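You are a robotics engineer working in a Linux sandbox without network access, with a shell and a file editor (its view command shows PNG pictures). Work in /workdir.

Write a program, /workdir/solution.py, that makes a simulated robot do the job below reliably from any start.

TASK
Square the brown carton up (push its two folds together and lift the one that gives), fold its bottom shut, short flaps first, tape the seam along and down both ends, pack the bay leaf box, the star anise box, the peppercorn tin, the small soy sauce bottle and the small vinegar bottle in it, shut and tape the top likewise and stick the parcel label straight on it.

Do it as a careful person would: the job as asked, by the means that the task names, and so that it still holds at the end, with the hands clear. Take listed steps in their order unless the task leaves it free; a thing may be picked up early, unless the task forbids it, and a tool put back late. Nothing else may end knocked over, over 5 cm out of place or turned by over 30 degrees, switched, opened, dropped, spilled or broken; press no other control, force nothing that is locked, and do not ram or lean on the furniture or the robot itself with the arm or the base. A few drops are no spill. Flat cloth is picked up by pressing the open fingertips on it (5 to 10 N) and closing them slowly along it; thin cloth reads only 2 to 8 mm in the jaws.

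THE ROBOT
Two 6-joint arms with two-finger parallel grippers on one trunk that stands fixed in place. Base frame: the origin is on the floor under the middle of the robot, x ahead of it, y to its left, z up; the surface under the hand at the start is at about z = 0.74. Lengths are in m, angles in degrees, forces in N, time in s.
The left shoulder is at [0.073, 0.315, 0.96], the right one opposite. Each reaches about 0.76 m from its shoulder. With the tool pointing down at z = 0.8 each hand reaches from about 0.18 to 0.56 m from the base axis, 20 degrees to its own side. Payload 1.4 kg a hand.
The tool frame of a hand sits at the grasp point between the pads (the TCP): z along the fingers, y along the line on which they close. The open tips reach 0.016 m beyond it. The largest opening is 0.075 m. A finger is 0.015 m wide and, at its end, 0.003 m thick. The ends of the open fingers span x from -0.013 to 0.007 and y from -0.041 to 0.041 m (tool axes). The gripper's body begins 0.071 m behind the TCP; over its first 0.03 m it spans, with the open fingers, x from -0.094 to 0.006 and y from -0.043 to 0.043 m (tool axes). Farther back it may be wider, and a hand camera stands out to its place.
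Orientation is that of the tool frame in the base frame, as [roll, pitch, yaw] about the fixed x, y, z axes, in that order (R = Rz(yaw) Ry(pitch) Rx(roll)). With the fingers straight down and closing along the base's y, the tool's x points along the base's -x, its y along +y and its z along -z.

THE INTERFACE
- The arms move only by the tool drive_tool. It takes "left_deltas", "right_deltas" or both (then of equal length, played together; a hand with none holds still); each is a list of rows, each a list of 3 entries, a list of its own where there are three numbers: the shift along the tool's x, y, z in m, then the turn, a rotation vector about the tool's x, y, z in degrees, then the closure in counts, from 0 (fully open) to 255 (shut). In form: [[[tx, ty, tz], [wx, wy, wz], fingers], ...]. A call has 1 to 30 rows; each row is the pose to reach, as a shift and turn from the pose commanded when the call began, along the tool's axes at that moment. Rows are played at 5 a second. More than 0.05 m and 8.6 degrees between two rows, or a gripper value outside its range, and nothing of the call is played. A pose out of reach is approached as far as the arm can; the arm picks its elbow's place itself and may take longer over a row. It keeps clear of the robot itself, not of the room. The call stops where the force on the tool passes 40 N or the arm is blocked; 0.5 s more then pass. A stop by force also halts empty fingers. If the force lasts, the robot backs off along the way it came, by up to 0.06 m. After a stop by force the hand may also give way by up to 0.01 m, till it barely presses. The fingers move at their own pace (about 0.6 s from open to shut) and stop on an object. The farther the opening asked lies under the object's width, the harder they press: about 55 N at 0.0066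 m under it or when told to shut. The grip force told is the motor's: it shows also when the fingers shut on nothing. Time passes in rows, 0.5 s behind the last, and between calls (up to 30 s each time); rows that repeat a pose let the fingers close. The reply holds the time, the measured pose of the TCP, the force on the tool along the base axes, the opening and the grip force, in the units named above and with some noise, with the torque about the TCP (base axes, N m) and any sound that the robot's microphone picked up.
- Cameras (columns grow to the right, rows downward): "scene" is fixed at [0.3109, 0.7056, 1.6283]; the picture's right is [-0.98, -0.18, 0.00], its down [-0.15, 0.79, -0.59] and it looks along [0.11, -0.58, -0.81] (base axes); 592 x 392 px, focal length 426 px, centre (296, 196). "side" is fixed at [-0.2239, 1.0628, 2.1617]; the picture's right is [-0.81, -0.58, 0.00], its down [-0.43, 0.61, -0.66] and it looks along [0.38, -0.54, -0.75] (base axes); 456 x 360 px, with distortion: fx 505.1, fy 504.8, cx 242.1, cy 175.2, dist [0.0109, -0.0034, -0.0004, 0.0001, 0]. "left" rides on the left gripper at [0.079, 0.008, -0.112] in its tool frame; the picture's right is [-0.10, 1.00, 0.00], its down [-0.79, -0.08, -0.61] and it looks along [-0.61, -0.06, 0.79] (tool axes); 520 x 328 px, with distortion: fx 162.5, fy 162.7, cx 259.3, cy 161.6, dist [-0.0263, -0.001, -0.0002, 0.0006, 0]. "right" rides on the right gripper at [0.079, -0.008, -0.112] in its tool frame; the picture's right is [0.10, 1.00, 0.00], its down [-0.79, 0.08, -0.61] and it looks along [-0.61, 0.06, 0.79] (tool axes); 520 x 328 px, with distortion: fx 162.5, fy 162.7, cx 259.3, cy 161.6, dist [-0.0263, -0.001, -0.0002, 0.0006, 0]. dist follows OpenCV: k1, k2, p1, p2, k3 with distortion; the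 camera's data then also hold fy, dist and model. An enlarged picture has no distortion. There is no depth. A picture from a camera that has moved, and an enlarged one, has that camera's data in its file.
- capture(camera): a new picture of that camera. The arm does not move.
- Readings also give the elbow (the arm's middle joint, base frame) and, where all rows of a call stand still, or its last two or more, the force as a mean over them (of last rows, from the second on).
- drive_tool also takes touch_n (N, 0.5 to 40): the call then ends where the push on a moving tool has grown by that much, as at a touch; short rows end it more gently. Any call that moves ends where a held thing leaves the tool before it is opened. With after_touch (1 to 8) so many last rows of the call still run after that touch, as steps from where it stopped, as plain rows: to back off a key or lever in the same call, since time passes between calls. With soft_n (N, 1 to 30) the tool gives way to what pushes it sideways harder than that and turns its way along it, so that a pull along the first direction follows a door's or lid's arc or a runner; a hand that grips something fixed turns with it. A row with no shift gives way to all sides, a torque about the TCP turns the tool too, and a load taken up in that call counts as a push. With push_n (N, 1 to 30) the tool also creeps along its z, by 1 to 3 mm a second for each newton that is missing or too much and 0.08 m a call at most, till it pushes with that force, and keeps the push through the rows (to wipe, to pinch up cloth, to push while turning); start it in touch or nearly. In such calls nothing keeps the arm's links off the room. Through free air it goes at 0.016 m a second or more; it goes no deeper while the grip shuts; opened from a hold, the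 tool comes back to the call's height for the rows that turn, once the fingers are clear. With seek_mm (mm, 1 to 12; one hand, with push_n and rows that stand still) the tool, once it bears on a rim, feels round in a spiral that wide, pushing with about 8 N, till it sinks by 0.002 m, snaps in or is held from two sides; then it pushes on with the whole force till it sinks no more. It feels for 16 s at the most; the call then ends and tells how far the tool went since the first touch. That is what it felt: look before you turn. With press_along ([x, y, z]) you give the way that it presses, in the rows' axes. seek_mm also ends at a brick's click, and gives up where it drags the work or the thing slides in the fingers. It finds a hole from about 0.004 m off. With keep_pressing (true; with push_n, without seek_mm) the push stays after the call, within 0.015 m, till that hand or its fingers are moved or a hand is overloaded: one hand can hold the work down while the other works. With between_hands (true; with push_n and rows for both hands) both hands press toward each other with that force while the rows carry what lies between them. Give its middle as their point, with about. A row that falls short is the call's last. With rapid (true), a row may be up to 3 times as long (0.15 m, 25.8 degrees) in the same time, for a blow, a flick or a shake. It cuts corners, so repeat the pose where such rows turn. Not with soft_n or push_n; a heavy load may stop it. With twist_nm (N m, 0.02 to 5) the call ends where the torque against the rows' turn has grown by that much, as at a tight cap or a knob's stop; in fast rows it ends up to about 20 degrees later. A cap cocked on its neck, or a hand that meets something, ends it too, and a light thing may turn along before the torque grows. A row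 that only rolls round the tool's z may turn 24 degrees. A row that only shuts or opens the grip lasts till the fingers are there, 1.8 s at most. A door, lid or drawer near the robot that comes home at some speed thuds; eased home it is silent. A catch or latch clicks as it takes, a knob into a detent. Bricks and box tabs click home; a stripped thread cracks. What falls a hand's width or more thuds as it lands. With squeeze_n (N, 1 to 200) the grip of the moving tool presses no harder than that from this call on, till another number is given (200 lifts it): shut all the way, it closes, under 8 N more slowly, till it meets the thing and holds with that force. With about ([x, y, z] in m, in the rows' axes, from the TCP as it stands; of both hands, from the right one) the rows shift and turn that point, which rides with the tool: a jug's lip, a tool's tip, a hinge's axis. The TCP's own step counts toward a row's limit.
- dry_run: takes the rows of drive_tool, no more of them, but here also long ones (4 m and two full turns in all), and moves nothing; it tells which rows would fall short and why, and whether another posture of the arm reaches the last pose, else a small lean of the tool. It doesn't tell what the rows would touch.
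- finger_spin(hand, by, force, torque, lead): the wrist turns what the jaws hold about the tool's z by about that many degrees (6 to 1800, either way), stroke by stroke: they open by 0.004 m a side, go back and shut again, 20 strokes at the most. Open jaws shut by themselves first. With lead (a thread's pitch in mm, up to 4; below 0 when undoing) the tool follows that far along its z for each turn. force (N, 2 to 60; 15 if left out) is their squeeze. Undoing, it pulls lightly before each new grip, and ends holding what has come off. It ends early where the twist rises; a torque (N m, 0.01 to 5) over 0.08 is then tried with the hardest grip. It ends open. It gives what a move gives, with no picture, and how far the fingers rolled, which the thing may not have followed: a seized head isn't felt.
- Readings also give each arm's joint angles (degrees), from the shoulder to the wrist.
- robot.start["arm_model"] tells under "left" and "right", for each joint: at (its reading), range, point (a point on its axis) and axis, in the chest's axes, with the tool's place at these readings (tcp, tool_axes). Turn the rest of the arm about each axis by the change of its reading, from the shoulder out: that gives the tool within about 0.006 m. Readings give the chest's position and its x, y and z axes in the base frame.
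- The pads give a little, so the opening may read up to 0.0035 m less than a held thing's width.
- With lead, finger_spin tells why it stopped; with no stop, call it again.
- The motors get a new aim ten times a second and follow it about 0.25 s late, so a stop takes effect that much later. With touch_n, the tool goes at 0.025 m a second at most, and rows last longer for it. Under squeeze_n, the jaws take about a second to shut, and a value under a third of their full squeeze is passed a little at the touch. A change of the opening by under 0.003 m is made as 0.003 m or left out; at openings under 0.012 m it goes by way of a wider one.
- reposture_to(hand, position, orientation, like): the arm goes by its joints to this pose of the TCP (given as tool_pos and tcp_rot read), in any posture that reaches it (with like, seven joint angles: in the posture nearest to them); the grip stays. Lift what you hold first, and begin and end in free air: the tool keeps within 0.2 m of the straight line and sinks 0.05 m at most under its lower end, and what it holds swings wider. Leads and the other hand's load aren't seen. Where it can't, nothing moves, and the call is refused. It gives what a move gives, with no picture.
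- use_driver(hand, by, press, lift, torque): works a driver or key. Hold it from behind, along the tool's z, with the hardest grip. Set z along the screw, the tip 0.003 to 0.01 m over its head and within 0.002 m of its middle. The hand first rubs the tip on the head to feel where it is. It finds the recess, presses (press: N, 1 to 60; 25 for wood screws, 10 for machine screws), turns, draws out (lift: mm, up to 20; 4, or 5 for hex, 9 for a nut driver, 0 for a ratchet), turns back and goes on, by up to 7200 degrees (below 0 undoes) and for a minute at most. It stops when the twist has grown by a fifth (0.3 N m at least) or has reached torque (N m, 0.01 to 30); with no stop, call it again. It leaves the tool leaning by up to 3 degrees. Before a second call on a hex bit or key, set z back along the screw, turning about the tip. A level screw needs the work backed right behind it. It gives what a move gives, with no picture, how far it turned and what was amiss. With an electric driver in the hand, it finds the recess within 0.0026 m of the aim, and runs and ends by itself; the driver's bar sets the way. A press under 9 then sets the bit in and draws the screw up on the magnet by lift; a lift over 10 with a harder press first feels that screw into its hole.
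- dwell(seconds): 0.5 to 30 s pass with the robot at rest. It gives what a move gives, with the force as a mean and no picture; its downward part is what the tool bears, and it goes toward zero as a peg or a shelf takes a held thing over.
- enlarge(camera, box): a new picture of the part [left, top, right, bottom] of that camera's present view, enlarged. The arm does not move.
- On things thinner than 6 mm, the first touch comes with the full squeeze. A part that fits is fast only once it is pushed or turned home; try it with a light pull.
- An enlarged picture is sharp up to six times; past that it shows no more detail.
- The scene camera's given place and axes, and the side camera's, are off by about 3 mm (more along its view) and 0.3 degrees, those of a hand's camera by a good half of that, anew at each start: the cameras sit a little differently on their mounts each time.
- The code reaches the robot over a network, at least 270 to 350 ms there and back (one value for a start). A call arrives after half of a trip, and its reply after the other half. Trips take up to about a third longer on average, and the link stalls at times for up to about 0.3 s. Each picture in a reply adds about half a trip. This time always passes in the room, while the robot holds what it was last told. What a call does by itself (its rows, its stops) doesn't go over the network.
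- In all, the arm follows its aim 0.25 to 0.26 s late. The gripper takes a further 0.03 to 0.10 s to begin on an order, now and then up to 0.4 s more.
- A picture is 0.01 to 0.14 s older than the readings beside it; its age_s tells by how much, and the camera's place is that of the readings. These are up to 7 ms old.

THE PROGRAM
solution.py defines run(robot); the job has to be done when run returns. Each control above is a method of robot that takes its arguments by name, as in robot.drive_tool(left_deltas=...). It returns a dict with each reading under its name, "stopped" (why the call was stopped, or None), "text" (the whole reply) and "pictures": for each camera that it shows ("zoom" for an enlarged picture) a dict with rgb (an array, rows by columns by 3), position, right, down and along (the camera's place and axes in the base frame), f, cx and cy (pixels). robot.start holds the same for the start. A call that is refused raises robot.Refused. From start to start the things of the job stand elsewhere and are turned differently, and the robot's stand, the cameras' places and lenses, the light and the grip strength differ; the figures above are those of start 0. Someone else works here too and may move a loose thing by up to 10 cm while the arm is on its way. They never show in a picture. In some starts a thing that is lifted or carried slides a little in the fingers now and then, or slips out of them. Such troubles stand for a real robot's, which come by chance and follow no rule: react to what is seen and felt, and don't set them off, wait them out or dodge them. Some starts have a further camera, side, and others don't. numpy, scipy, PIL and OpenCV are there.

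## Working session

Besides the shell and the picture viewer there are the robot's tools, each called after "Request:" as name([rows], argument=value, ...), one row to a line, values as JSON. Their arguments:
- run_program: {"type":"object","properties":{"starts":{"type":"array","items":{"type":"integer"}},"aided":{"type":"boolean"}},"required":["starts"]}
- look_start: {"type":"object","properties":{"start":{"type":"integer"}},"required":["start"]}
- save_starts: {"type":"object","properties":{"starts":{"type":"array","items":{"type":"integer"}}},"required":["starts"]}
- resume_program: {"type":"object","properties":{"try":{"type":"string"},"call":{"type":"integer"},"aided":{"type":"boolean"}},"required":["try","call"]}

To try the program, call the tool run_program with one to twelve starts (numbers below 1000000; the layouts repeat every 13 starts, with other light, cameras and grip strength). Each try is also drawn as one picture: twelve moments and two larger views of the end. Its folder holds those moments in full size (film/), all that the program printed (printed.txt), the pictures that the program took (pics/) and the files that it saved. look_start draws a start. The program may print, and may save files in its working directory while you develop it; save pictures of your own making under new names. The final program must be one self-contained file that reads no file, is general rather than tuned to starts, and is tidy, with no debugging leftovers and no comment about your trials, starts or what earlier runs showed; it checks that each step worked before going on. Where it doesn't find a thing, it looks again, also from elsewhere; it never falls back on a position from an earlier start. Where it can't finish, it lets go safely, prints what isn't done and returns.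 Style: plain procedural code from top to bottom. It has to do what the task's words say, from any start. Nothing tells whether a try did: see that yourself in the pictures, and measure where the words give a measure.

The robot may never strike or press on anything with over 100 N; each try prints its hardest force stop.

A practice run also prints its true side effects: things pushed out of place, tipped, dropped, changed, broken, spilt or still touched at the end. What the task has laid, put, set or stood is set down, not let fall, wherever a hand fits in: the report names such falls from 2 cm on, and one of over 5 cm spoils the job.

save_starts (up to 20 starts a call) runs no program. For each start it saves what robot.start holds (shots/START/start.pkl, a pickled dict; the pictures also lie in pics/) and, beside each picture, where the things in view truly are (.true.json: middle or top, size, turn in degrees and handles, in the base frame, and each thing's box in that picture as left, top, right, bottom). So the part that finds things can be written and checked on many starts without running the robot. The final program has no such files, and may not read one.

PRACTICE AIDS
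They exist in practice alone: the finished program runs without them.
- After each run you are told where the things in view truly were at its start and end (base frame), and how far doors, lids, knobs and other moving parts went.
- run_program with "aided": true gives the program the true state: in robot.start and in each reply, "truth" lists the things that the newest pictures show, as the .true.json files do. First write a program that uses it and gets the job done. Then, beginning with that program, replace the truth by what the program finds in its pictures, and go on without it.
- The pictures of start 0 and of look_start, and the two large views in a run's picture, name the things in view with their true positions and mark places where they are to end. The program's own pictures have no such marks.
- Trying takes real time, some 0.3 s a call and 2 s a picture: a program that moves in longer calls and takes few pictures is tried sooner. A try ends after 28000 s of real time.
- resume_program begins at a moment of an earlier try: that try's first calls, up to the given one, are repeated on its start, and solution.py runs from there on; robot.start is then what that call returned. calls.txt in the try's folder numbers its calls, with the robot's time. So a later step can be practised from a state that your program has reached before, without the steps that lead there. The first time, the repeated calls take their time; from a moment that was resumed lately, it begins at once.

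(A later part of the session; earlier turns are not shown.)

Request:
run_program(starts=[1047,1048,1049,1050,1051,1052,1054,1055,1058,1059])

```text
start 1047: the program ran to its end; ended at 1904 s after 906 calls; force stops 0; side effects: none; picture: runs/125_start1047/film.png
truly, at the start (base frame, m): brown carton middle [0.388, 0.051, 0.742], turned -91.0 degrees; bay leaf box middle [0.421, 0.314, 0.76], turned -1.0 degrees; brown carton inside top [0.343, 0.052, 0.818], turned -91.0 degrees; star anise box middle [0.423, 0.444, 0.764], turned -1.0 degrees; peppercorn tin middle [0.506, 0.482, 0.772], turned -1.0 degrees; small soy sauce bottle middle [0.505, 0.272, 0.784], turned -1.0 degrees; small vinegar bottle middle [0.506, 0.377, 0.784], turned -1.0 degrees; parcel label middle [0.421, -0.468, 0.815], turned -81.0 degrees; brown carton front bottom flap middle [0.299, 0.053, 0.742], turned to 0.0 degrees (shut 90.0, open 0.0); brown carton left bottom flap middle [0.303, 0.088, 0.748], turned to 0.0 degrees (shut 90.0, open 0.0); brown carton back bottom flap middle [0.296, -0.097, 0.751], turned to 0.0 degrees (shut 90.0, open 0.0); brown carton left wall middle [0.388, 0.086, 0.748], turned to 2.0 degrees (shut 90.0, open 0.0); brown carton back wall middle [0.385, -0.099, 0.751], turned to 178.0 degrees (shut 90.0, open 0.0); brown carton front top flap middle [0.476, 0.05, 0.742], turned to 0.0 degrees (shut 90.0, open 0.0); brown carton left top flap middle [0.473, 0.085, 0.748], turned to 0.0 degrees (shut 90.0, open 0.0); brown carton back top flap middle [0.474, -0.1, 0.751], turned to 0.0 degrees (shut 90.0, open 0.0)
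truly, at the end (base frame, m): brown carton middle [0.464, 0.009, 0.792], turned 177.0 degrees; bay leaf box middle [0.526, 0.112, 0.763], turned -92.0 degrees; brown carton inside top [0.468, 0.086, 0.748], turned 177.0 degrees; star anise box middle [0.532, 0.107, 0.799], turned -92.0 degrees; peppercorn tin middle [0.541, 0.033, 0.775], turned 43.0 degrees; small soy sauce bottle middle [0.456, 0.11, 0.784], turned 112.0 degrees; small vinegar bottle middle [0.46, 0.057, 0.784], turned 92.0 degrees; parcel label middle [0.468, 0.057, 0.845], turned -91.0 degrees; red tape gun middle [0.395, -0.29, 0.769], turned 1.0 degrees; label feeder middle [0.447, -0.464, 0.777], turned -81.0 degrees; brown carton right top flap middle [0.394, 0.09, 0.839], turned to 89.8 degrees (shut 90.0, open 0.0); brown carton back top flap middle [0.469, 0.125, 0.843], turned to 90.1 degrees (shut 90.0, open 0.0); goods tray middle [0.464, 0.378, 0.746], turned -1.0 degrees; brown carton right wall middle [0.356, 0.092, 0.792], turned to 89.4 degrees (shut 90.0, open 0.0); brown carton back wall middle [0.471, 0.163, 0.792], turned to 90.6 degrees (shut 90.0, open 0.0); brown carton front top flap middle [0.466, 0.047, 0.843], turned to 90.1 degrees (shut 90.0, open 0.0)
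truly, parts that move: brown carton front bottom flap turns from 90 (shut) to 0 (open) degrees: 0 at the start, -1.5 to 90.3 on the way, 90 at the end; brown carton left bottom flap turns from 90 (shut) to 0 (open) degrees: 0 at the start, -0.1 to 153.4 on the way, 89.7 at the end; brown carton back bottom flap turns from 90 (shut) to 0 (open) degrees: 0 at the start, -1.5 to 90.3 on the way, 90 at the end; brown carton left wall turns from 90 (shut) to 0 (open) degrees: 2 at the start, 2 to 135 on the way, 89.4 at the end; brown carton back wall turns from 90 (shut) to 0 (open) degrees: 178 at the start, 45 to 178 on the way, 90.6 at the end; brown carton front top flap turns from 90 (shut) to 0 (open) degrees: 0 at the start, -1.4 to 90.3 on the way, 90.1 at the end; brown carton left top flap turns from 90 (shut) to 0 (open) degrees: 0 at the start, -1.4 to 104.2 on the way, 89.8 at the end; brown carton back top flap turns from 90 (shut) to 0 (open) degrees: 0 at the start, -1.8 to 90.3 on the way, 90.1 at the end
Could not pack the goods: the peppercorn tin is not to be seen.
The carton is packed, taped and labelled.

start 1048: the program ran to its end; ended at 1902 s after 913 calls; force stops 0; side effects: none; picture: runs/125_start1048/film.png
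truly, at the start (base frame, m): brown carton middle [0.41, 0.2, 0.742], turned -90.0 degrees; bay leaf box middle [0.482, 0.465, 0.76], turned 18.0 degrees; brown carton inside top [0.365, 0.2, 0.818], turned -90.0 degrees; star anise box middle [0.443, 0.589, 0.764], turned 18.0 degrees; peppercorn tin middle [0.509, 0.652, 0.772], turned 18.0 degrees; small soy sauce bottle middle [0.575, 0.453, 0.784], turned 18.0 degrees; small vinegar bottle middle [0.543, 0.553, 0.784], turned 18.0 degrees; parcel label middle [0.389, -0.308, 0.815], turned -101.0 degrees; brown carton back bottom flap middle [0.321, 0.05, 0.751], turned to 0.0 degrees (shut 90.0, open 0.0); brown carton back wall middle [0.41, 0.05, 0.751], turned to 178.0 degrees (shut 90.0, open 0.0); brown carton front bottom flap middle [0.321, 0.2, 0.742], turned to 0.0 degrees (shut 90.0, open 0.0); red tape gun middle [0.409, -0.12, 0.769], turned -7.0 degrees; brown carton left bottom flap middle [0.325, 0.235, 0.748], turned to 0.0 degrees (shut 90.0, open 0.0); brown carton back top flap middle [0.499, 0.05, 0.751], turned to 0.0 degrees (shut 90.0, open 0.0); brown carton left wall middle [0.41, 0.235, 0.748], turned to 2.0 degrees (shut 90.0, open 0.0); brown carton front top flap middle [0.499, 0.2, 0.742], turned to 0.0 degrees (shut 90.0, open 0.0)
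truly, at the end (base frame, m): brown carton middle [0.284, 0.066, 0.792], turned 130.0 degrees; bay leaf box middle [0.399, 0.094, 0.763], turned -139.0 degrees; brown carton inside top [0.343, 0.116, 0.748], turned 130.0 degrees; star anise box middle [0.397, 0.086, 0.799], turned -140.0 degrees; peppercorn tin middle [0.351, 0.028, 0.775], turned -43.0 degrees; small soy sauce bottle middle [0.352, 0.142, 0.784], turned 9.0 degrees; small vinegar bottle middle [0.318, 0.104, 0.784], turned 174.0 degrees; parcel label middle [0.313, 0.097, 0.845], turned 39.0 degrees; brown carton right top flap middle [0.295, 0.173, 0.838], turned to 91.2 degrees (shut 90.0, open 0.0); brown carton right wall middle [0.271, 0.202, 0.792], turned to 89.5 degrees (shut 90.0, open 0.0); brown carton back top flap middle [0.372, 0.141, 0.843], turned to 90.1 degrees (shut 90.0, open 0.0); label feeder middle [0.414, -0.313, 0.777], turned -101.0 degrees; brown carton front top flap middle [0.313, 0.091, 0.843], turned to 90.1 degrees (shut 90.0, open 0.0); brown carton back wall middle [0.401, 0.166, 0.792], turned to 90.5 degrees (shut 90.0, open 0.0); brown carton back bottom flap middle [0.372, 0.141, 0.742], turned to 90.0 degrees (shut 90.0, open 0.0); brown carton left top flap middle [0.39, 0.059, 0.839], turned to 89.8 degrees (shut 90.0, open 0.0)
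truly, parts that move: brown carton back bottom flap turns from 90 (shut) to 0 (open) degrees: 0 at the start, -0.9 to 90.3 on the way, 90 at the end; brown carton back wall turns from 90 (shut) to 0 (open) degrees: 178 at the start, 45 to 178 on the way, 90.5 at the end; brown carton front bottom flap turns from 90 (shut) to 0 (open) degrees: 0 at the start, -1.5 to 90.3 on the way, 90 at the end; brown carton left bottom flap turns from 90 (shut) to 0 (open) degrees: 0 at the start, -0.5 to 152.5 on the way, 89.7 at the end; brown carton back top flap turns from 90 (shut) to 0 (open) degrees: 0 at the start, 0 to 90.3 on the way, 90.1 at the end; brown carton left wall turns from 90 (shut) to 0 (open) degrees: 2 at the start, 2 to 135 on the way, 89.5 at the end; brown carton front top flap turns from 90 (shut) to 0 (open) degrees: 0 at the start, -1 to 90.3 on the way, 90.1 at the end; brown carton left top flap turns from 90 (shut) to 0 (open) degrees: 0 at the start, -1.2 to 104.3 on the way, 89.8 at the end
The carton is packed, taped and labelled.

start 1049: the program ran to its end; ended at 1865 s after 896 calls; force stops 0; side effects: none; picture: runs/125_start1049/film.png
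truly, at the start (base frame, m): brown carton middle [0.487, -0.004, 0.742], turned -88.0 degrees; bay leaf box middle [0.609, 0.206, 0.76], turned 65.0 degrees; brown carton inside top [0.442, -0.005, 0.818], turned -88.0 degrees; star anise box middle [0.491, 0.261, 0.764], turned 65.0 degrees; peppercorn tin middle [0.49, 0.352, 0.772], turned 65.0 degrees; small soy sauce bottle middle [0.681, 0.265, 0.784], turned 65.0 degrees; small vinegar bottle middle [0.586, 0.309, 0.784], turned 65.0 degrees; parcel label middle [0.496, -0.502, 0.815], turned -97.0 degrees; label feeder middle [0.522, -0.505, 0.777], turned -97.0 degrees; red tape gun middle [0.508, -0.345, 0.769], turned 4.0 degrees; brown carton back bottom flap middle [0.402, -0.156, 0.751], turned to 0.0 degrees (shut 90.0, open 0.0); brown carton back wall middle [0.491, -0.154, 0.751], turned to 178.0 degrees (shut 90.0, open 0.0)
truly, at the end (base frame, m): brown carton middle [0.506, -0.164, 0.792], turned -159.0 degrees; bay leaf box middle [0.522, -0.048, 0.803], turned 110.0 degrees; brown carton inside top [0.478, -0.092, 0.748], turned -159.0 degrees; star anise box middle [0.529, -0.041, 0.767], turned 113.0 degrees; peppercorn tin middle [0.562, -0.106, 0.775], turned 138.0 degrees; small soy sauce bottle middle [0.478, -0.122, 0.784], turned -63.0 degrees; small vinegar bottle middle [0.457, -0.074, 0.784], turned 173.0 degrees; parcel label middle [0.503, -0.116, 0.845], turned -70.0 degrees; brown carton right top flap middle [0.409, -0.119, 0.839], turned to 90.3 degrees (shut 90.0, open 0.0); brown carton right wall middle [0.374, -0.133, 0.792], turned to 89.8 degrees (shut 90.0, open 0.0); brown carton front top flap middle [0.492, -0.128, 0.843], turned to 90.1 degrees (shut 90.0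, open 0.0); red tape gun middle [0.518, -0.353, 0.769], turned 3.0 degrees; brown carton back top flap middle [0.464, -0.056, 0.843], turned to 90.1 degrees (shut 90.0, open 0.0); label feeder middle [0.522, -0.505, 0.777], turned -97.0 degrees; brown carton front bottom flap middle [0.492, -0.128, 0.742], turned to 90.0 degrees (shut 90.0, open 0.0); goods tray middle [0.568, 0.271, 0.746], turned 65.0 degrees
truly, parts that move: brown carton back bottom flap turns from 90 (shut) to 0 (open) degrees: 0 at the start, -3.7 to 90.3 on the way, 90 at the end; brown carton back wall turns from 90 (shut) to 0 (open) degrees: 178 at the start, 45 to 178 on the way, 90.2 at the end; brown carton front bottom flap turns from 90 (shut) to 0 (open) degrees: 0 at the start, -1.4 to 90.3 on the way, 90 at the end; brown carton back top flap turns from 90 (shut) to 0 (open) degrees: 0 at the start, -0.6 to 90.3 on the way, 90.1 at the end; brown carton left bottom flap turns from 90 (shut) to 0 (open) degrees: 0 at the start, 0 to 151.1 on the way, 89.7 at the end; brown carton left wall turns from 90 (shut) to 0 (open) degrees: 2 at the start, 2 to 135 on the way, 89.8 at the end; brown carton left top flap turns from 90 (shut) to 0 (open) degrees: 0 at the start, -1.6 to 104.2 on the way, 89.8 at the end; brown carton right wall turns from 90 (shut) to 0 (open) degrees: 2 at the start, 2 to 135 on the way, 89.8 at the end
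The carton is packed, taped and labelled.

start 1050: the program ran to its end; ended at 1800 s after 885 calls; force stops 0; side effects: none; picture: runs/125_start1050/film.png
truly, at the start (base frame, m): bay leaf box middle [0.439, 0.399, 0.76], turned 177.0 degrees; brown carton inside top [0.365, 0.05, 0.818], turned -90.0 degrees; star anise box middle [0.433, 0.269, 0.764], turned 177.0 degrees; peppercorn tin middle [0.349, 0.233, 0.772], turned 177.0 degrees; small soy sauce bottle middle [0.357, 0.443, 0.784], turned 177.0 degrees; small vinegar bottle middle [0.352, 0.338, 0.784], turned 177.0 degrees; parcel label middle [0.445, -0.462, 0.815], turned -86.0 degrees; brown carton front bottom flap middle [0.321, 0.05, 0.742], turned to 0.0 degrees (shut 90.0, open 0.0); brown carton left bottom flap middle [0.325, 0.085, 0.748], turned to 0.0 degrees (shut 90.0, open 0.0); brown carton back bottom flap middle [0.321, -0.1, 0.751], turned to 0.0 degrees (shut 90.0, open 0.0); goods tray middle [0.394, 0.336, 0.746], turned 177.0 degrees; brown carton right bottom flap middle [0.325, -0.135, 0.744], turned to -0.0 degrees (shut 90.0, open 0.0); brown carton left wall middle [0.41, 0.085, 0.748], turned to 2.0 degrees (shut 90.0, open 0.0); brown carton back wall middle [0.41, -0.1, 0.751], turned to 178.0 degrees (shut 90.0, open 0.0); brown carton right wall middle [0.41, -0.135, 0.744], turned to 2.0 degrees (shut 90.0, open 0.0); brown carton front top flap middle [0.499, 0.05, 0.742], turned to 0.0 degrees (shut 90.0, open 0.0)
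truly, at the end (base frame, m): brown carton middle [0.468, -0.135, 0.792], turned -166.0 degrees; brown carton inside top [0.449, -0.06, 0.748], turned -166.0 degrees; star anise box middle [0.505, -0.017, 0.767], turned -76.0 degrees; peppercorn tin middle [0.533, -0.085, 0.775], turned 167.0 degrees; small vinegar bottle middle [0.432, -0.039, 0.784], turned -78.0 degrees; parcel label middle [0.455, -0.095, 0.845], turned -80.0 degrees; goods tray middle [0.394, 0.336, 0.746], turned 177.0 degrees; red tape gun middle [0.43, -0.299, 0.769], turned -1.0 degrees; brown carton right top flap middle [0.377, -0.078, 0.838], turned to 91.8 degrees (shut 90.0, open 0.0); brown carton right wall middle [0.34, -0.088, 0.792], turned to 89.7 degrees (shut 90.0, open 0.0); label feeder middle [0.47, -0.461, 0.777], turned -86.0 degrees; brown carton front top flap middle [0.458, -0.098, 0.843], turned to 90.1 degrees (shut 90.0, open 0.0); brown carton right bottom flap middle [0.377, -0.078, 0.746], turned to 89.7 degrees (shut 90.0, open 0.0); brown carton back top flap middle [0.439, -0.023, 0.843], turned to 90.1 degrees (shut 90.0, open 0.0); brown carton front bottom flap middle [0.458, -0.098, 0.742], turned to 89.9 degrees (shut 90.0, open 0.0); brown carton back wall middle [0.429, 0.014, 0.793], turned to 90.3 degrees (shut 90.0, open 0.0)
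truly, parts that move: brown carton front bottom flap turns from 90 (shut) to 0 (open) degrees: 0 at the start, 0 to 90.3 on the way, 89.9 at the end; brown carton left bottom flap turns from 90 (shut) to 0 (open) degrees: 0 at the start, -0.3 to 147.2 on the way, 89.7 at the end; brown carton back bottom flap turns from 90 (shut) to 0 (open) degrees: 0 at the start, -1.7 to 90.3 on the way, 89.9 at the end; brown carton right bottom flap turns from 90 (shut) to 0 (open) degrees: -0 at the start, -0.3 to 111 on the way, 89.7 at the end; brown carton left wall turns from 90 (shut) to 0 (open) degrees: 2 at the start, 2 to 135 on the way, 89.7 at the end; brown carton back wall turns from 90 (shut) to 0 (open) degrees: 178 at the start, 45 to 178 on the way, 90.3 at the end; brown carton right wall turns from 90 (shut) to 0 (open) degrees: 2 at the start, 2 to 135 on the way, 89.7 at the end; brown carton front top flap turns from 90 (shut) to 0 (open) degrees: 0 at the start, -1.1 to 90.3 on the way, 90.1 at the end
The carton is packed, taped and labelled.

start 1051: the program ran to its end; ended at 1151 s after 500 calls; force stops 0; side effects: none; picture: runs/125_start1051/film.png
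truly, at the start (base frame, m): brown carton middle [0.46, 0.15, 0.742], turned -90.0 degrees; bay leaf box middle [0.403, 0.52, 0.76], turned -93.0 degrees; brown carton inside top [0.415, 0.15, 0.818], turned -90.0 degrees; star anise box middle [0.533, 0.513, 0.764], turned -93.0 degrees; peppercorn tin middle [0.568, 0.429, 0.772], turned -93.0 degrees; small soy sauce bottle middle [0.358, 0.439, 0.784], turned -93.0 degrees; small vinegar bottle middle [0.463, 0.433, 0.784], turned -93.0 degrees; parcel label middle [0.484, -0.368, 0.815], turned -76.0 degrees; brown carton back bottom flap middle [0.371, 0.0, 0.751], turned to 0.0 degrees (shut 90.0, open 0.0); brown carton front bottom flap middle [0.371, 0.15, 0.742], turned to 0.0 degrees (shut 90.0, open 0.0); brown carton left bottom flap middle [0.375, 0.185, 0.748], turned to 0.0 degrees (shut 90.0, open 0.0); brown carton back wall middle [0.46, 0.0, 0.751], turned to 178.0 degrees (shut 90.0, open 0.0); brown carton left wall middle [0.46, 0.185, 0.748], turned to 2.0 degrees (shut 90.0, open 0.0); red tape gun middle [0.452, -0.18, 0.769], turned -1.0 degrees; brown carton back top flap middle [0.549, 0.0, 0.751], turned to 0.0 degrees (shut 90.0, open 0.0); goods tray middle [0.466, 0.475, 0.746], turned -93.0 degrees
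truly, at the end (base frame, m): brown carton middle [0.313, 0.1, 0.792], turned 119.0 degrees; bay leaf box middle [0.403, 0.52, 0.76], turned -93.0 degrees; brown carton inside top [0.379, 0.137, 0.748], turned 119.0 degrees; star anise box middle [0.533, 0.513, 0.764], turned -93.0 degrees; peppercorn tin middle [0.483, 0.402, 0.781], turned -76.0 degrees; small soy sauce bottle middle [0.358, 0.438, 0.784], turned -93.0 degrees; small vinegar bottle middle [0.451, 0.436, 0.784], turned -107.0 degrees; parcel label middle [0.484, -0.368, 0.815], turned -76.0 degrees; brown carton right top flap middle [0.324, 0.236, 0.877], turned to -1.4 degrees (shut 90.0, open 0.0); brown carton right wall middle [0.325, 0.236, 0.792], turned to 89.4 degrees (shut 90.0, open 0.0); brown carton back top flap middle [0.446, 0.176, 0.881], turned to 0.0 degrees (shut 90.0, open 0.0); brown carton front top flap middle [0.313, 0.1, 0.881], turned to 0.0 degrees (shut 90.0, open 0.0); brown carton right bottom flap middle [0.343, 0.202, 0.746], turned to 89.8 degrees (shut 90.0, open 0.0); red tape gun middle [0.324, -0.513, 0.769], turned 30.0 degrees; brown carton back wall middle [0.446, 0.176, 0.792], turned to 90.6 degrees (shut 90.0, open 0.0); label feeder middle [0.509, -0.362, 0.777], turned -76.0 degrees
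truly, parts that move: brown carton back bottom flap turns from 90 (shut) to 0 (open) degrees: 0 at the start, -2 to 90.3 on the way, 90.1 at the end; brown carton front bottom flap turns from 90 (shut) to 0 (open) degrees: 0 at the start, -1.4 to 90.4 on the way, 90.1 at the end; brown carton left bottom flap turns from 90 (shut) to 0 (open) degrees: 0 at the start, -1.3 to 150.6 on the way, 89.8 at the end; brown carton back wall turns from 90 (shut) to 0 (open) degrees: 178 at the start, 45 to 178 on the way, 90.6 at the end; brown carton left wall turns from 90 (shut) to 0 (open) degrees: 2 at the start, 2 to 135 on the way, 89.4 at the end; brown carton back top flap turns from 90 (shut) to 0 (open) degrees: 0 at the start, 0 to 1.5 on the way, 0 at the end; brown carton left top flap turns from 90 (shut) to 0 (open) degrees: 0 at the start, -0.1 to 0.4 on the way, -0 at the end; brown carton front top flap turns from 90 (shut) to 0 (open) degrees: 0 at the start, -1 to 1.2 on the way, 0 at the end
Could not pack the goods: the peppercorn tin is not to be seen.
Could not pack the goods: the peppercorn tin is not to be seen.
Could not pack the goods: the peppercorn tin is not to be seen.
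Could not pack the goods: the peppercorn tin is not to be seen.
Could not pack the goods: the peppercorn tin is not to be seen.
Could not pack the goods: the peppercorn tin is not to be seen.
Not done: pack the goods; fold its top flaps; tape its top; move it off the tape gun's place; lay the label on it; press the label on; put the tape gun back.

start 1052: the program ran to its end; ended at 1780 s after 883 calls; force stops 0; side effects: none; picture: runs/125_start1052/film.png
truly, at the start (base frame, m): bay leaf box middle [0.535, 0.319, 0.76], turned 48.0 degrees; brown carton inside top [0.462, 0.064, 0.818], turned -101.0 degrees; star anise box middle [0.439, 0.406, 0.764], turned 48.0 degrees; peppercorn tin middle [0.464, 0.494, 0.772], turned 48.0 degrees; small soy sauce bottle middle [0.621, 0.354, 0.784], turned 48.0 degrees; small vinegar bottle middle [0.543, 0.424, 0.784], turned 48.0 degrees; parcel label middle [0.494, -0.46, 0.815], turned -90.0 degrees; red tape gun middle [0.451, -0.284, 0.769], turned -5.0 degrees; label feeder middle [0.52, -0.46, 0.777], turned -90.0 degrees; brown carton right bottom flap middle [0.386, -0.109, 0.744], turned to -0.0 degrees (shut 90.0, open 0.0); brown carton back bottom flap middle [0.39, -0.074, 0.751], turned to 0.0 degrees (shut 90.0, open 0.0); goods tray middle [0.515, 0.393, 0.746], turned 48.0 degrees; brown carton back wall middle [0.477, -0.092, 0.751], turned to 178.0 degrees (shut 90.0, open 0.0)
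truly, at the end (base frame, m): brown carton middle [0.474, -0.087, 0.792], turned -172.0 degrees; bay leaf box middle [0.513, 0.024, 0.803], turned 98.0 degrees; brown carton inside top [0.464, -0.011, 0.748], turned -172.0 degrees; star anise box middle [0.522, 0.027, 0.767], turned 99.0 degrees; peppercorn tin middle [0.538, -0.044, 0.775], turned 89.0 degrees; small soy sauce bottle middle [0.459, -0.038, 0.784], turned -80.0 degrees; small vinegar bottle middle [0.446, 0.012, 0.784], turned -73.0 degrees; parcel label middle [0.47, -0.042, 0.845], turned -83.0 degrees; red tape gun middle [0.447, -0.286, 0.769], turned -6.0 degrees; goods tray middle [0.515, 0.393, 0.746], turned 48.0 degrees; label feeder middle [0.52, -0.46, 0.777], turned -90.0 degrees; brown carton right top flap middle [0.39, -0.021, 0.837], turned to 92.7 degrees (shut 90.0, open 0.0); brown carton right wall middle [0.352, -0.027, 0.792], turned to 89.6 degrees (shut 90.0, open 0.0); brown carton front top flap middle [0.469, -0.049, 0.843], turned to 90.1 degrees (shut 90.0, open 0.0); brown carton back wall middle [0.452, 0.065, 0.792], turned to 90.4 degrees (shut 90.0, open 0.0); brown carton back top flap middle [0.457, 0.027, 0.843], turned to 90.1 degrees (shut 90.0, open 0.0)
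truly, parts that move: brown carton right bottom flap turns from 90 (shut) to 0 (open) degrees: -0 at the start, -1 to 109.3 on the way, 89.7 at the end; brown carton back bottom flap turns from 90 (shut) to 0 (open) degrees: 0 at the start, -1.7 to 90.3 on the way, 90 at the end; brown carton back wall turns from 90 (shut) to 0 (open) degrees: 178 at the start, 45 to 178 on the way, 90.4 at the end; brown carton back top flap turns from 90 (shut) to 0 (open) degrees: 0 at the start, -0.6 to 90.3 on the way, 90.1 at the end; brown carton left bottom flap turns from 90 (shut) to 0 (open) degrees: 0 at the start, -0.5 to 151.5 on the way, 89.7 at the end; brown carton front bottom flap turns from 90 (shut) to 0 (open) degrees: 0 at the start, -1.4 to 90.3 on the way, 90 at the end; brown carton left wall turns from 90 (shut) to 0 (open) degrees: 2 at the start, 2 to 135 on the way, 89.6 at the end; brown carton right wall turns from 90 (shut) to 0 (open) degrees: 2 at the start, 2 to 135 on the way, 89.6 at the end
The carton is packed, taped and labelled.

start 1054: the program ran to its end; ended at 1861 s after 889 calls; force stops 0; side effects: none; picture: runs/125_start1054/film.png
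truly, at the start (base frame, m): brown carton middle [0.515, 0.101, 0.742], turned -90.0 degrees; bay leaf box middle [0.564, 0.352, 0.76], turned 41.0 degrees; brown carton inside top [0.47, 0.102, 0.818], turned -90.0 degrees; star anise box middle [0.479, 0.451, 0.764], turned 41.0 degrees; peppercorn tin middle [0.515, 0.535, 0.772], turned 41.0 degrees; small soy sauce bottle middle [0.653, 0.377, 0.784], turned 41.0 degrees; small vinegar bottle middle [0.585, 0.456, 0.784], turned 41.0 degrees; parcel label middle [0.494, -0.41, 0.815], turned -90.0 degrees; brown carton back bottom flap middle [0.425, -0.048, 0.751], turned to 0.0 degrees (shut 90.0, open 0.0); brown carton front bottom flap middle [0.426, 0.102, 0.742], turned to 0.0 degrees (shut 90.0, open 0.0); brown carton left bottom flap middle [0.43, 0.137, 0.748], turned to 0.0 degrees (shut 90.0, open 0.0); brown carton back wall middle [0.514, -0.048, 0.751], turned to 178.0 degrees (shut 90.0, open 0.0); brown carton left wall middle [0.515, 0.137, 0.748], turned to 2.0 degrees (shut 90.0, open 0.0); red tape gun middle [0.462, -0.25, 0.769], turned 9.0 degrees; brown carton back top flap middle [0.603, -0.049, 0.751], turned to 0.0 degrees (shut 90.0, open 0.0); brown carton front top flap middle [0.604, 0.101, 0.742], turned to 0.0 degrees (shut 90.0, open 0.0)
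truly, at the end (base frame, m): brown carton middle [0.511, -0.11, 0.792], turned -166.0 degrees; bay leaf box middle [0.536, 0.004, 0.803], turned 104.0 degrees; brown carton inside top [0.492, -0.035, 0.748], turned -166.0 degrees; star anise box middle [0.547, 0.007, 0.767], turned 105.0 degrees; small soy sauce bottle middle [0.49, -0.064, 0.784], turned -90.0 degrees; small vinegar bottle middle [0.472, -0.013, 0.786], turned -76.0 degrees; parcel label middle [0.498, -0.067, 0.845], turned -76.0 degrees; red tape gun middle [0.452, -0.251, 0.769], turned 9.0 degrees; label feeder middle [0.52, -0.41, 0.777], turned -90.0 degrees; brown carton right top flap middle [0.42, -0.053, 0.837], turned to 93.5 degrees (shut 90.0, open 0.0); brown carton right wall middle [0.383, -0.062, 0.792], turned to 89.5 degrees (shut 90.0, open 0.0); brown carton front top flap middle [0.501, -0.073, 0.843], turned to 90.1 degrees (shut 90.0, open 0.0); goods tray middle [0.553, 0.429, 0.746], turned 41.0 degrees; brown carton back wall middle [0.472, 0.039, 0.793], turned to 90.5 degrees (shut 90.0, open 0.0); brown carton back top flap middle [0.481, 0.002, 0.843], turned to 90.1 degrees (shut 90.0, open 0.0); brown carton front bottom flap middle [0.501, -0.073, 0.742], turned to 89.9 degrees (shut 90.0, open 0.0)
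truly, parts that move: brown carton back bottom flap turns from 90 (shut) to 0 (open) degrees: 0 at the start, -3.6 to 90.3 on the way, 89.9 at the end; brown carton front bottom flap turns from 90 (shut) to 0 (open) degrees: 0 at the start, -0.1 to 90.3 on the way, 89.9 at the end; brown carton left bottom flap turns from 90 (shut) to 0 (open) degrees: 0 at the start, -0.5 to 148.9 on the way, 89.7 at the end; brown carton back wall turns from 90 (shut) to 0 (open) degrees: 178 at the start, 46.5 to 178 on the way, 90.5 at the end; brown carton left wall turns from 90 (shut) to 0 (open) degrees: 2 at the start, 2 to 133.5 on the way, 89.5 at the end; brown carton back top flap turns from 90 (shut) to 0 (open) degrees: 0 at the start, -0.4 to 90.3 on the way, 90.1 at the end; brown carton front top flap turns from 90 (shut) to 0 (open) degrees: 0 at the start, -1.6 to 90.3 on the way, 90.1 at the end; brown carton left top flap turns from 90 (shut) to 0 (open) degrees: 0 at the start, -2.1 to 104 on the way, 89.8 at the end
The carton is packed, taped and labelled.

start 1055: the program ran to its end; ended at 1852 s after 904 calls; force stops 0; side effects: none; picture: runs/125_start1055/film.png
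truly, at the start (base frame, m): brown carton middle [0.51, 0.1, 0.742], turned -90.0 degrees; bay leaf box middle [0.653, 0.414, 0.76], turned 132.0 degrees; brown carton inside top [0.465, 0.1, 0.818], turned -90.0 degrees; star anise box middle [0.556, 0.327, 0.764], turned 132.0 degrees; peppercorn tin middle [0.472, 0.36, 0.772], turned 132.0 degrees; small soy sauce bottle middle [0.625, 0.503, 0.784], turned 132.0 degrees; small vinegar bottle middle [0.548, 0.433, 0.784], turned 132.0 degrees; parcel label middle [0.477, -0.403, 0.815], turned -99.0 degrees; brown carton back bottom flap middle [0.421, -0.05, 0.751], turned to 0.0 degrees (shut 90.0, open 0.0); brown carton front bottom flap middle [0.421, 0.1, 0.742], turned to 0.0 degrees (shut 90.0, open 0.0); brown carton left bottom flap middle [0.425, 0.135, 0.748], turned to 0.0 degrees (shut 90.0, open 0.0); brown carton back wall middle [0.51, -0.05, 0.751], turned to 178.0 degrees (shut 90.0, open 0.0); brown carton left wall middle [0.51, 0.135, 0.748], turned to 2.0 degrees (shut 90.0, open 0.0); brown carton back top flap middle [0.599, -0.05, 0.751], turned to 0.0 degrees (shut 90.0, open 0.0); red tape gun middle [0.53, -0.259, 0.769], turned 0.0 degrees; brown carton front top flap middle [0.599, 0.1, 0.742], turned to 0.0 degrees (shut 90.0, open 0.0)
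truly, at the end (base frame, m): brown carton middle [0.555, -0.078, 0.792], turned -156.0 degrees; bay leaf box middle [0.559, 0.038, 0.803], turned 112.0 degrees; brown carton inside top [0.523, -0.008, 0.748], turned -156.0 degrees; star anise box middle [0.563, 0.043, 0.767], turned 115.0 degrees; peppercorn tin middle [0.608, -0.016, 0.775], turned -145.0 degrees; small soy sauce bottle middle [0.524, -0.036, 0.784], turned -3.0 degrees; small vinegar bottle middle [0.5, 0.011, 0.784], turned 26.0 degrees; parcel label middle [0.536, -0.035, 0.845], turned -67.0 degrees; label feeder middle [0.502, -0.407, 0.777], turned -99.0 degrees; red tape gun middle [0.52, -0.262, 0.769], turned -1.0 degrees; brown carton right wall middle [0.421, -0.054, 0.792], turned to 89.5 degrees (shut 90.0, open 0.0); brown carton right top flap middle [0.455, -0.038, 0.837], turned to 93.9 degrees (shut 90.0, open 0.0); goods tray middle [0.576, 0.402, 0.746], turned 132.0 degrees; brown carton back wall middle [0.491, 0.062, 0.792], turned to 90.5 degrees (shut 90.0, open 0.0); brown carton back top flap middle [0.506, 0.027, 0.843], turned to 90.1 degrees (shut 90.0, open 0.0); brown carton front top flap middle [0.539, -0.043, 0.843], turned to 90.1 degrees (shut 90.0, open 0.0)
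truly, parts that move: brown carton back bottom flap turns from 90 (shut) to 0 (open) degrees: 0 at the start, -4.6 to 90.3 on the way, 90 at the end; brown carton front bottom flap turns from 90 (shut) to 0 (open) degrees: 0 at the start, 0 to 90.3 on the way, 90 at the end; brown carton left bottom flap turns from 90 (shut) to 0 (open) degrees: 0 at the start, -1.3 to 154.2 on the way, 89.7 at the end; brown carton back wall turns from 90 (shut) to 0 (open) degrees: 178 at the start, 45 to 178 on the way, 90.5 at the end; brown carton left wall turns from 90 (shut) to 0 (open) degrees: 2 at the start, 2 to 135 on the way, 89.5 at the end; brown carton back top flap turns from 90 (shut) to 0 (open) degrees: 0 at the start, 0 to 90.3 on the way, 90.1 at the end; brown carton front top flap turns from 90 (shut) to 0 (open) degrees: 0 at the start, -1.7 to 90.3 on the way, 90.1 at the end; brown carton left top flap turns from 90 (shut) to 0 (open) degrees: 0 at the start, -2.1 to 104.2 on the way, 89.8 at the end
The carton is packed, taped and labelled.

start 1058: the program ran to its end; ended at 1813 s after 862 calls; force stops 0; side effects: none; picture: runs/125_start1058/film.png
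truly, at the start (base frame, m): brown carton middle [0.398, 0.0, 0.742], turned -98.0 degrees; bay leaf box middle [0.588, 0.371, 0.76], turned 159.0 degrees; brown carton inside top [0.354, 0.007, 0.818], turned -98.0 degrees; star anise box middle [0.542, 0.249, 0.764], turned 159.0 degrees; peppercorn tin middle [0.451, 0.241, 0.772], turned 159.0 degrees; small soy sauce bottle middle [0.523, 0.438, 0.784], turned 159.0 degrees; small vinegar bottle middle [0.486, 0.34, 0.784], turned 159.0 degrees; parcel label middle [0.444, -0.51, 0.815], turned -90.0 degrees; brown carton back bottom flap middle [0.289, -0.135, 0.751], turned to 0.0 degrees (shut 90.0, open 0.0); brown carton front bottom flap middle [0.31, 0.013, 0.742], turned to 0.0 degrees (shut 90.0, open 0.0); brown carton left bottom flap middle [0.319, 0.047, 0.748], turned to 0.0 degrees (shut 90.0, open 0.0); brown carton back wall middle [0.377, -0.148, 0.751], turned to 178.0 degrees (shut 90.0, open 0.0); brown carton right wall middle [0.372, -0.183, 0.744], turned to 2.0 degrees (shut 90.0, open 0.0); brown carton left wall middle [0.403, 0.035, 0.748], turned to 2.0 degrees (shut 90.0, open 0.0); brown carton back top flap middle [0.465, -0.161, 0.751], turned to 0.0 degrees (shut 90.0, open 0.0); brown carton front top flap middle [0.486, -0.013, 0.742], turned to 0.0 degrees (shut 90.0, open 0.0)
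truly, at the end (base frame, m): brown carton middle [0.471, -0.214, 0.792], turned -167.0 degrees; bay leaf box middle [0.503, -0.1, 0.803], turned 103.0 degrees; brown carton inside top [0.454, -0.139, 0.748], turned -167.0 degrees; star anise box middle [0.509, -0.099, 0.767], turned 105.0 degrees; peppercorn tin middle [0.535, -0.167, 0.775], turned 147.0 degrees; small soy sauce bottle middle [0.455, -0.166, 0.784], turned -100.0 degrees; small vinegar bottle middle [0.435, -0.117, 0.784], turned 62.0 degrees; parcel label middle [0.452, -0.168, 0.845], turned -76.0 degrees; brown carton right top flap middle [0.382, -0.155, 0.837], turned to 92.7 degrees (shut 90.0, open 0.0); brown carton right wall middle [0.345, -0.164, 0.792], turned to 89.5 degrees (shut 90.0, open 0.0); red tape gun middle [0.408, -0.349, 0.769], turned 1.0 degrees; brown carton front top flap middle [0.463, -0.177, 0.843], turned to 90.0 degrees (shut 90.0, open 0.0); brown carton back top flap middle [0.445, -0.102, 0.843], turned to 89.8 degrees (shut 90.0, open 0.0); label feeder middle [0.47, -0.51, 0.777], turned -90.0 degrees; brown carton front bottom flap middle [0.463, -0.177, 0.742], turned to 89.9 degrees (shut 90.0, open 0.0); goods tray middle [0.526, 0.325, 0.746], turned 159.0 degrees
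truly, parts that move: brown carton back bottom flap turns from 90 (shut) to 0 (open) degrees: 0 at the start, -2.9 to 90 on the way, 89.9 at the end; brown carton front bottom flap turns from 90 (shut) to 0 (open) degrees: 0 at the start, -0.6 to 90.3 on the way, 89.9 at the end; brown carton left bottom flap turns from 90 (shut) to 0 (open) degrees: 0 at the start, 0 to 153.5 on the way, 89.7 at the end; brown carton back wall turns from 90 (shut) to 0 (open) degrees: 178 at the start, 45 to 178 on the way, 90.5 at the end; brown carton right wall turns from 90 (shut) to 0 (open) degrees: 2 at the start, 2 to 135 on the way, 89.5 at the end; brown carton left wall turns from 90 (shut) to 0 (open) degrees: 2 at the start, 2 to 135 on the way, 89.5 at the end; brown carton back top flap turns from 90 (shut) to 0 (open) degrees: 0 at the start, -1.8 to 89.9 on the way, 89.8 at the end; brown carton front top flap turns from 90 (shut) to 0 (open) degrees: 0 at the start, -0.9 to 90.3 on the way, 90 at the end
The carton is packed, taped and labelled.

start 1059: the program ran to its end; ended at 1802 s after 894 calls; force stops 0; side effects: none; picture: runs/125_start1059/film.png
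truly, at the start (base frame, m): brown carton middle [0.407, -0.001, 0.742], turned -88.0 degrees; bay leaf box middle [0.612, 0.324, 0.76], turned 118.0 degrees; brown carton inside top [0.362, -0.002, 0.818], turned -88.0 degrees; star anise box middle [0.497, 0.263, 0.764], turned 118.0 degrees; peppercorn tin middle [0.423, 0.317, 0.772], turned 118.0 degrees; small soy sauce bottle middle [0.607, 0.417, 0.784], turned 118.0 degrees; small vinegar bottle middle [0.515, 0.368, 0.784], turned 118.0 degrees; parcel label middle [0.418, -0.51, 0.815], turned -83.0 degrees; brown carton front bottom flap middle [0.318, -0.004, 0.742], turned to 0.0 degrees (shut 90.0, open 0.0); brown carton left bottom flap middle [0.321, 0.031, 0.748], turned to 0.0 degrees (shut 90.0, open 0.0); brown carton back bottom flap middle [0.324, -0.154, 0.751], turned to 0.0 degrees (shut 90.0, open 0.0); brown carton left wall middle [0.406, 0.035, 0.748], turned to 2.0 degrees (shut 90.0, open 0.0); brown carton right bottom flap middle [0.329, -0.189, 0.744], turned to -0.0 degrees (shut 90.0, open 0.0); brown carton back wall middle [0.412, -0.15, 0.751], turned to 178.0 degrees (shut 90.0, open 0.0); brown carton left top flap middle [0.491, 0.038, 0.748], turned to 0.0 degrees (shut 90.0, open 0.0); brown carton front top flap middle [0.496, 0.003, 0.742], turned to 0.0 degrees (shut 90.0, open 0.0)
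truly, at the end (base frame, m): brown carton middle [0.466, -0.169, 0.792], turned -165.0 degrees; bay leaf box middle [0.487, -0.055, 0.803], turned 105.0 degrees; brown carton inside top [0.447, -0.094, 0.748], turned -165.0 degrees; star anise box middle [0.497, -0.051, 0.767], turned 105.0 degrees; peppercorn tin middle [0.529, -0.119, 0.775], turned -162.0 degrees; small soy sauce bottle middle [0.445, -0.124, 0.784], turned 5.0 degrees; small vinegar bottle middle [0.427, -0.076, 0.784], turned -120.0 degrees; parcel label middle [0.45, -0.124, 0.845], turned -78.0 degrees; red tape gun middle [0.419, -0.321, 0.769], turned -1.0 degrees; brown carton right top flap middle [0.375, -0.113, 0.837], turned to 94.1 degrees (shut 90.0, open 0.0); brown carton right wall middle [0.338, -0.122, 0.792], turned to 89.4 degrees (shut 90.0, open 0.0); brown carton front top flap middle [0.456, -0.132, 0.843], turned to 90.1 degrees (shut 90.0, open 0.0); label feeder middle [0.444, -0.507, 0.777], turned -83.0 degrees; brown carton back top flap middle [0.436, -0.057, 0.843], turned to 90.1 degrees (shut 90.0, open 0.0); goods tray middle [0.534, 0.331, 0.746], turned 118.0 degrees; brown carton front bottom flap middle [0.456, -0.132, 0.742], turned to 89.9 degrees (shut 90.0, open 0.0)
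truly, parts that move: brown carton front bottom flap turns from 90 (shut) to 0 (open) degrees: 0 at the start, 0 to 90.3 on the way, 89.9 at the end; brown carton left bottom flap turns from 90 (shut) to 0 (open) degrees: 0 at the start, -0.3 to 150.4 on the way, 89.7 at the end; brown carton back bottom flap turns from 90 (shut) to 0 (open) degrees: 0 at the start, -1.2 to 90.3 on the way, 89.9 at the end; brown carton left wall turns from 90 (shut) to 0 (open) degrees: 2 at the start, 2 to 135 on the way, 89.4 at the end; brown carton right bottom flap turns from 90 (shut) to 0 (open) degrees: -0 at the start, -1 to 110.2 on the way, 89.7 at the end; brown carton back wall turns from 90 (shut) to 0 (open) degrees: 178 at the start, 45 to 178 on the way, 90.6 at the end; brown carton left top flap turns from 90 (shut) to 0 (open) degrees: 0 at the start, -2 to 104.2 on the way, 89.8 at the end; brown carton front top flap turns from 90 (shut) to 0 (open) degrees: 0 at the start, -1.2 to 90.3 on the way, 90.1 at the end
The carton is packed, taped and labelled.
```

```bash
cd /workdir && md5sum solution.py final_v4.py && python3 tmp/t21.py montA 125 1047 1048 1049 1050 1052 && python3 tmp/t21.py montB 125 1054 1055 1058 1059 && ls runs/125_start1051/pics | grep png | awk -F_ '$1>=425' | sed 's/.png//' | tr '\n' ' '
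```

```text
7cc70069d3424f088ea5bf45f06d2e42  solution.py
7cc70069d3424f088ea5bf45f06d2e42  final_v4.py
435_zoom 436_zoom 437_left 448_zoom 449_zoom 450_left 451_zoom 452_zoom 453_left 455_zoom 456_zoom 457_left 465_zoom 466_zoom 467_left 468_right 469_zoom 470_zoom 471_left 473_left 482_zoom 483_zoom 484_left 485_right 486_zoom 487_zoom 488_left 490_left 498_zoom 499_zoom 500_left 501_right 502_zoom 503_zoom 504_left 507_left 515_zoom 516_zoom 517_left 518_right 519_zoom 520_zoom 521_left 523_left 531_zoom 532_zoom 533_left 534_right 535_zoom 536_zoom 537_left 540_left 
```

```bash
cd /workdir; md5sum solution.py final_v4.py; ls -la tmp/montA.jpg tmp/montB.jpg; cat tmp/t22.py; cat tmp/t23.py
```

```text
7cc70069d3424f088ea5bf45f06d2e42  solution.py
7cc70069d3424f088ea5bf45f06d2e42  final_v4.py
-rw-r--r-- 1 agent agent 629666 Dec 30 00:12 tmp/montA.jpg
-rw-r--r-- 1 agent agent 509155 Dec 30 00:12 tmp/montB.jpg
import sys,glob,cv2,json,numpy as np
cells=[]
def load(f,tag):
    im=cv2.imread(f); h,w=im.shape[:2]
    im=np.ascontiguousarray(im[0:int(h*.66),int(w*.52):int(w*.99)][::-1,::-1])
    im=cv2.resize(im,(380,340),interpolation=cv2.INTER_CUBIC).astype(np.float32)/255
    im=((im/np.percentile(im,99)).clip(0,1)**0.65*255).astype(np.uint8)
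    hsv=cv2.cvtColor(im,cv2.COLOR_BGR2HSV); hsv[...,1]=np.clip(hsv[...,1]*1.3,0,255); im=cv2.cvtColor(hsv,cv2.COLOR_HSV2BGR)
    cv2.putText(im,tag,(4,18),0,0.6,(0,255,255),2); return im
top=[];bot=[]
for s in sys.argv[3:]:
    d=f'/workdir/runs/{sys.argv[2]}_start{s}/pics/'
    fs=sorted(glob.glob(d+'*.png'),key=lambda f:int(f.split('/')[-1].split('_')[0]))
    ns=[int(f.split('/')[-1].split('_')[0]) for f in fs]
    gaps=[i for i in range(1,len(ns)) if 63<=ns[i]-ns[i-1]<=115]
    for g,row,t in ((gaps[0],bot,'bottom'),(gaps[-1],top,'top')):
        r=[f for f in fs[g:g+10] if 'right' in f]
        f=r[1] if len(r)>1 else r[0]
        row.append(load(f,f"{s} {t} "+f.split('/')[-1][:-10]))
rows=[np.hstack(bot[:5]),np.hstack(top[:5]),np.hstack(bot[5:]),np.hstack(top[5:])]
cv2.imwrite(f'/workdir/tmp/{sys.argv[1]}.jpg',np.vstack(rows),[1,90])
"""Rectified views of the carton's left end: best fixed-camera picture after the top's taping."""
import sys,glob,cv2,numpy as np
rows=[]
def load(f,tag):
    im=cv2.imread(f); h,w=im.shape[:2]; c=int(h*0.5)
    im=im[int(h*.12):int(h*.88),max(0,w//2-c):w//2+c]
    im=cv2.resize(im,(330,250),interpolation=cv2.INTER_AREA).astype(np.float32)/255
    im=((im/np.percentile(im,99)).clip(0,1)**0.65*255).astype(np.uint8)
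    hsv=cv2.cvtColor(im,cv2.COLOR_BGR2HSV); hsv[...,1]=np.clip(hsv[...,1]*1.3,0,255); im=cv2.cvtColor(hsv,cv2.COLOR_HSV2BGR)
    cv2.putText(im,tag,(4,16),0,0.5,(0,255,255),2); return im
for s in sys.argv[3:]:
    d=f'/workdir/runs/{sys.argv[2]}_start{s}/pics/'
    fs=sorted(glob.glob(d+'*.png'),key=lambda f:int(f.split('/')[-1].split('_')[0]))
    ns=[int(f.split('/')[-1].split('_')[0]) for f in fs]
    gaps=[i for i in range(1,len(ns)) if 63<=ns[i]-ns[i-1]<=115]
    g=gaps[-1]; z=[f for f in fs[g:g+12] if 'zoom' in f]; l=[f for f in fs[g:g+12] if 'left' in f]
    rows.append(np.hstack([load(f,s+' '+f.split('/')[-1][:-4]) for f in (z[2],z[3])]+[cv2.resize(cv2.imread(l[-1]),(330,250))]))
rows+= [np.zeros_like(rows[0])]*(len(rows)%2)
cv2.imwrite(f'/workdir/tmp/{sys.argv[1]}.jpg',np.vstack([np.hstack(rows[i:i+2]) for i in range(0,len(rows),2)]),[1,90])
```

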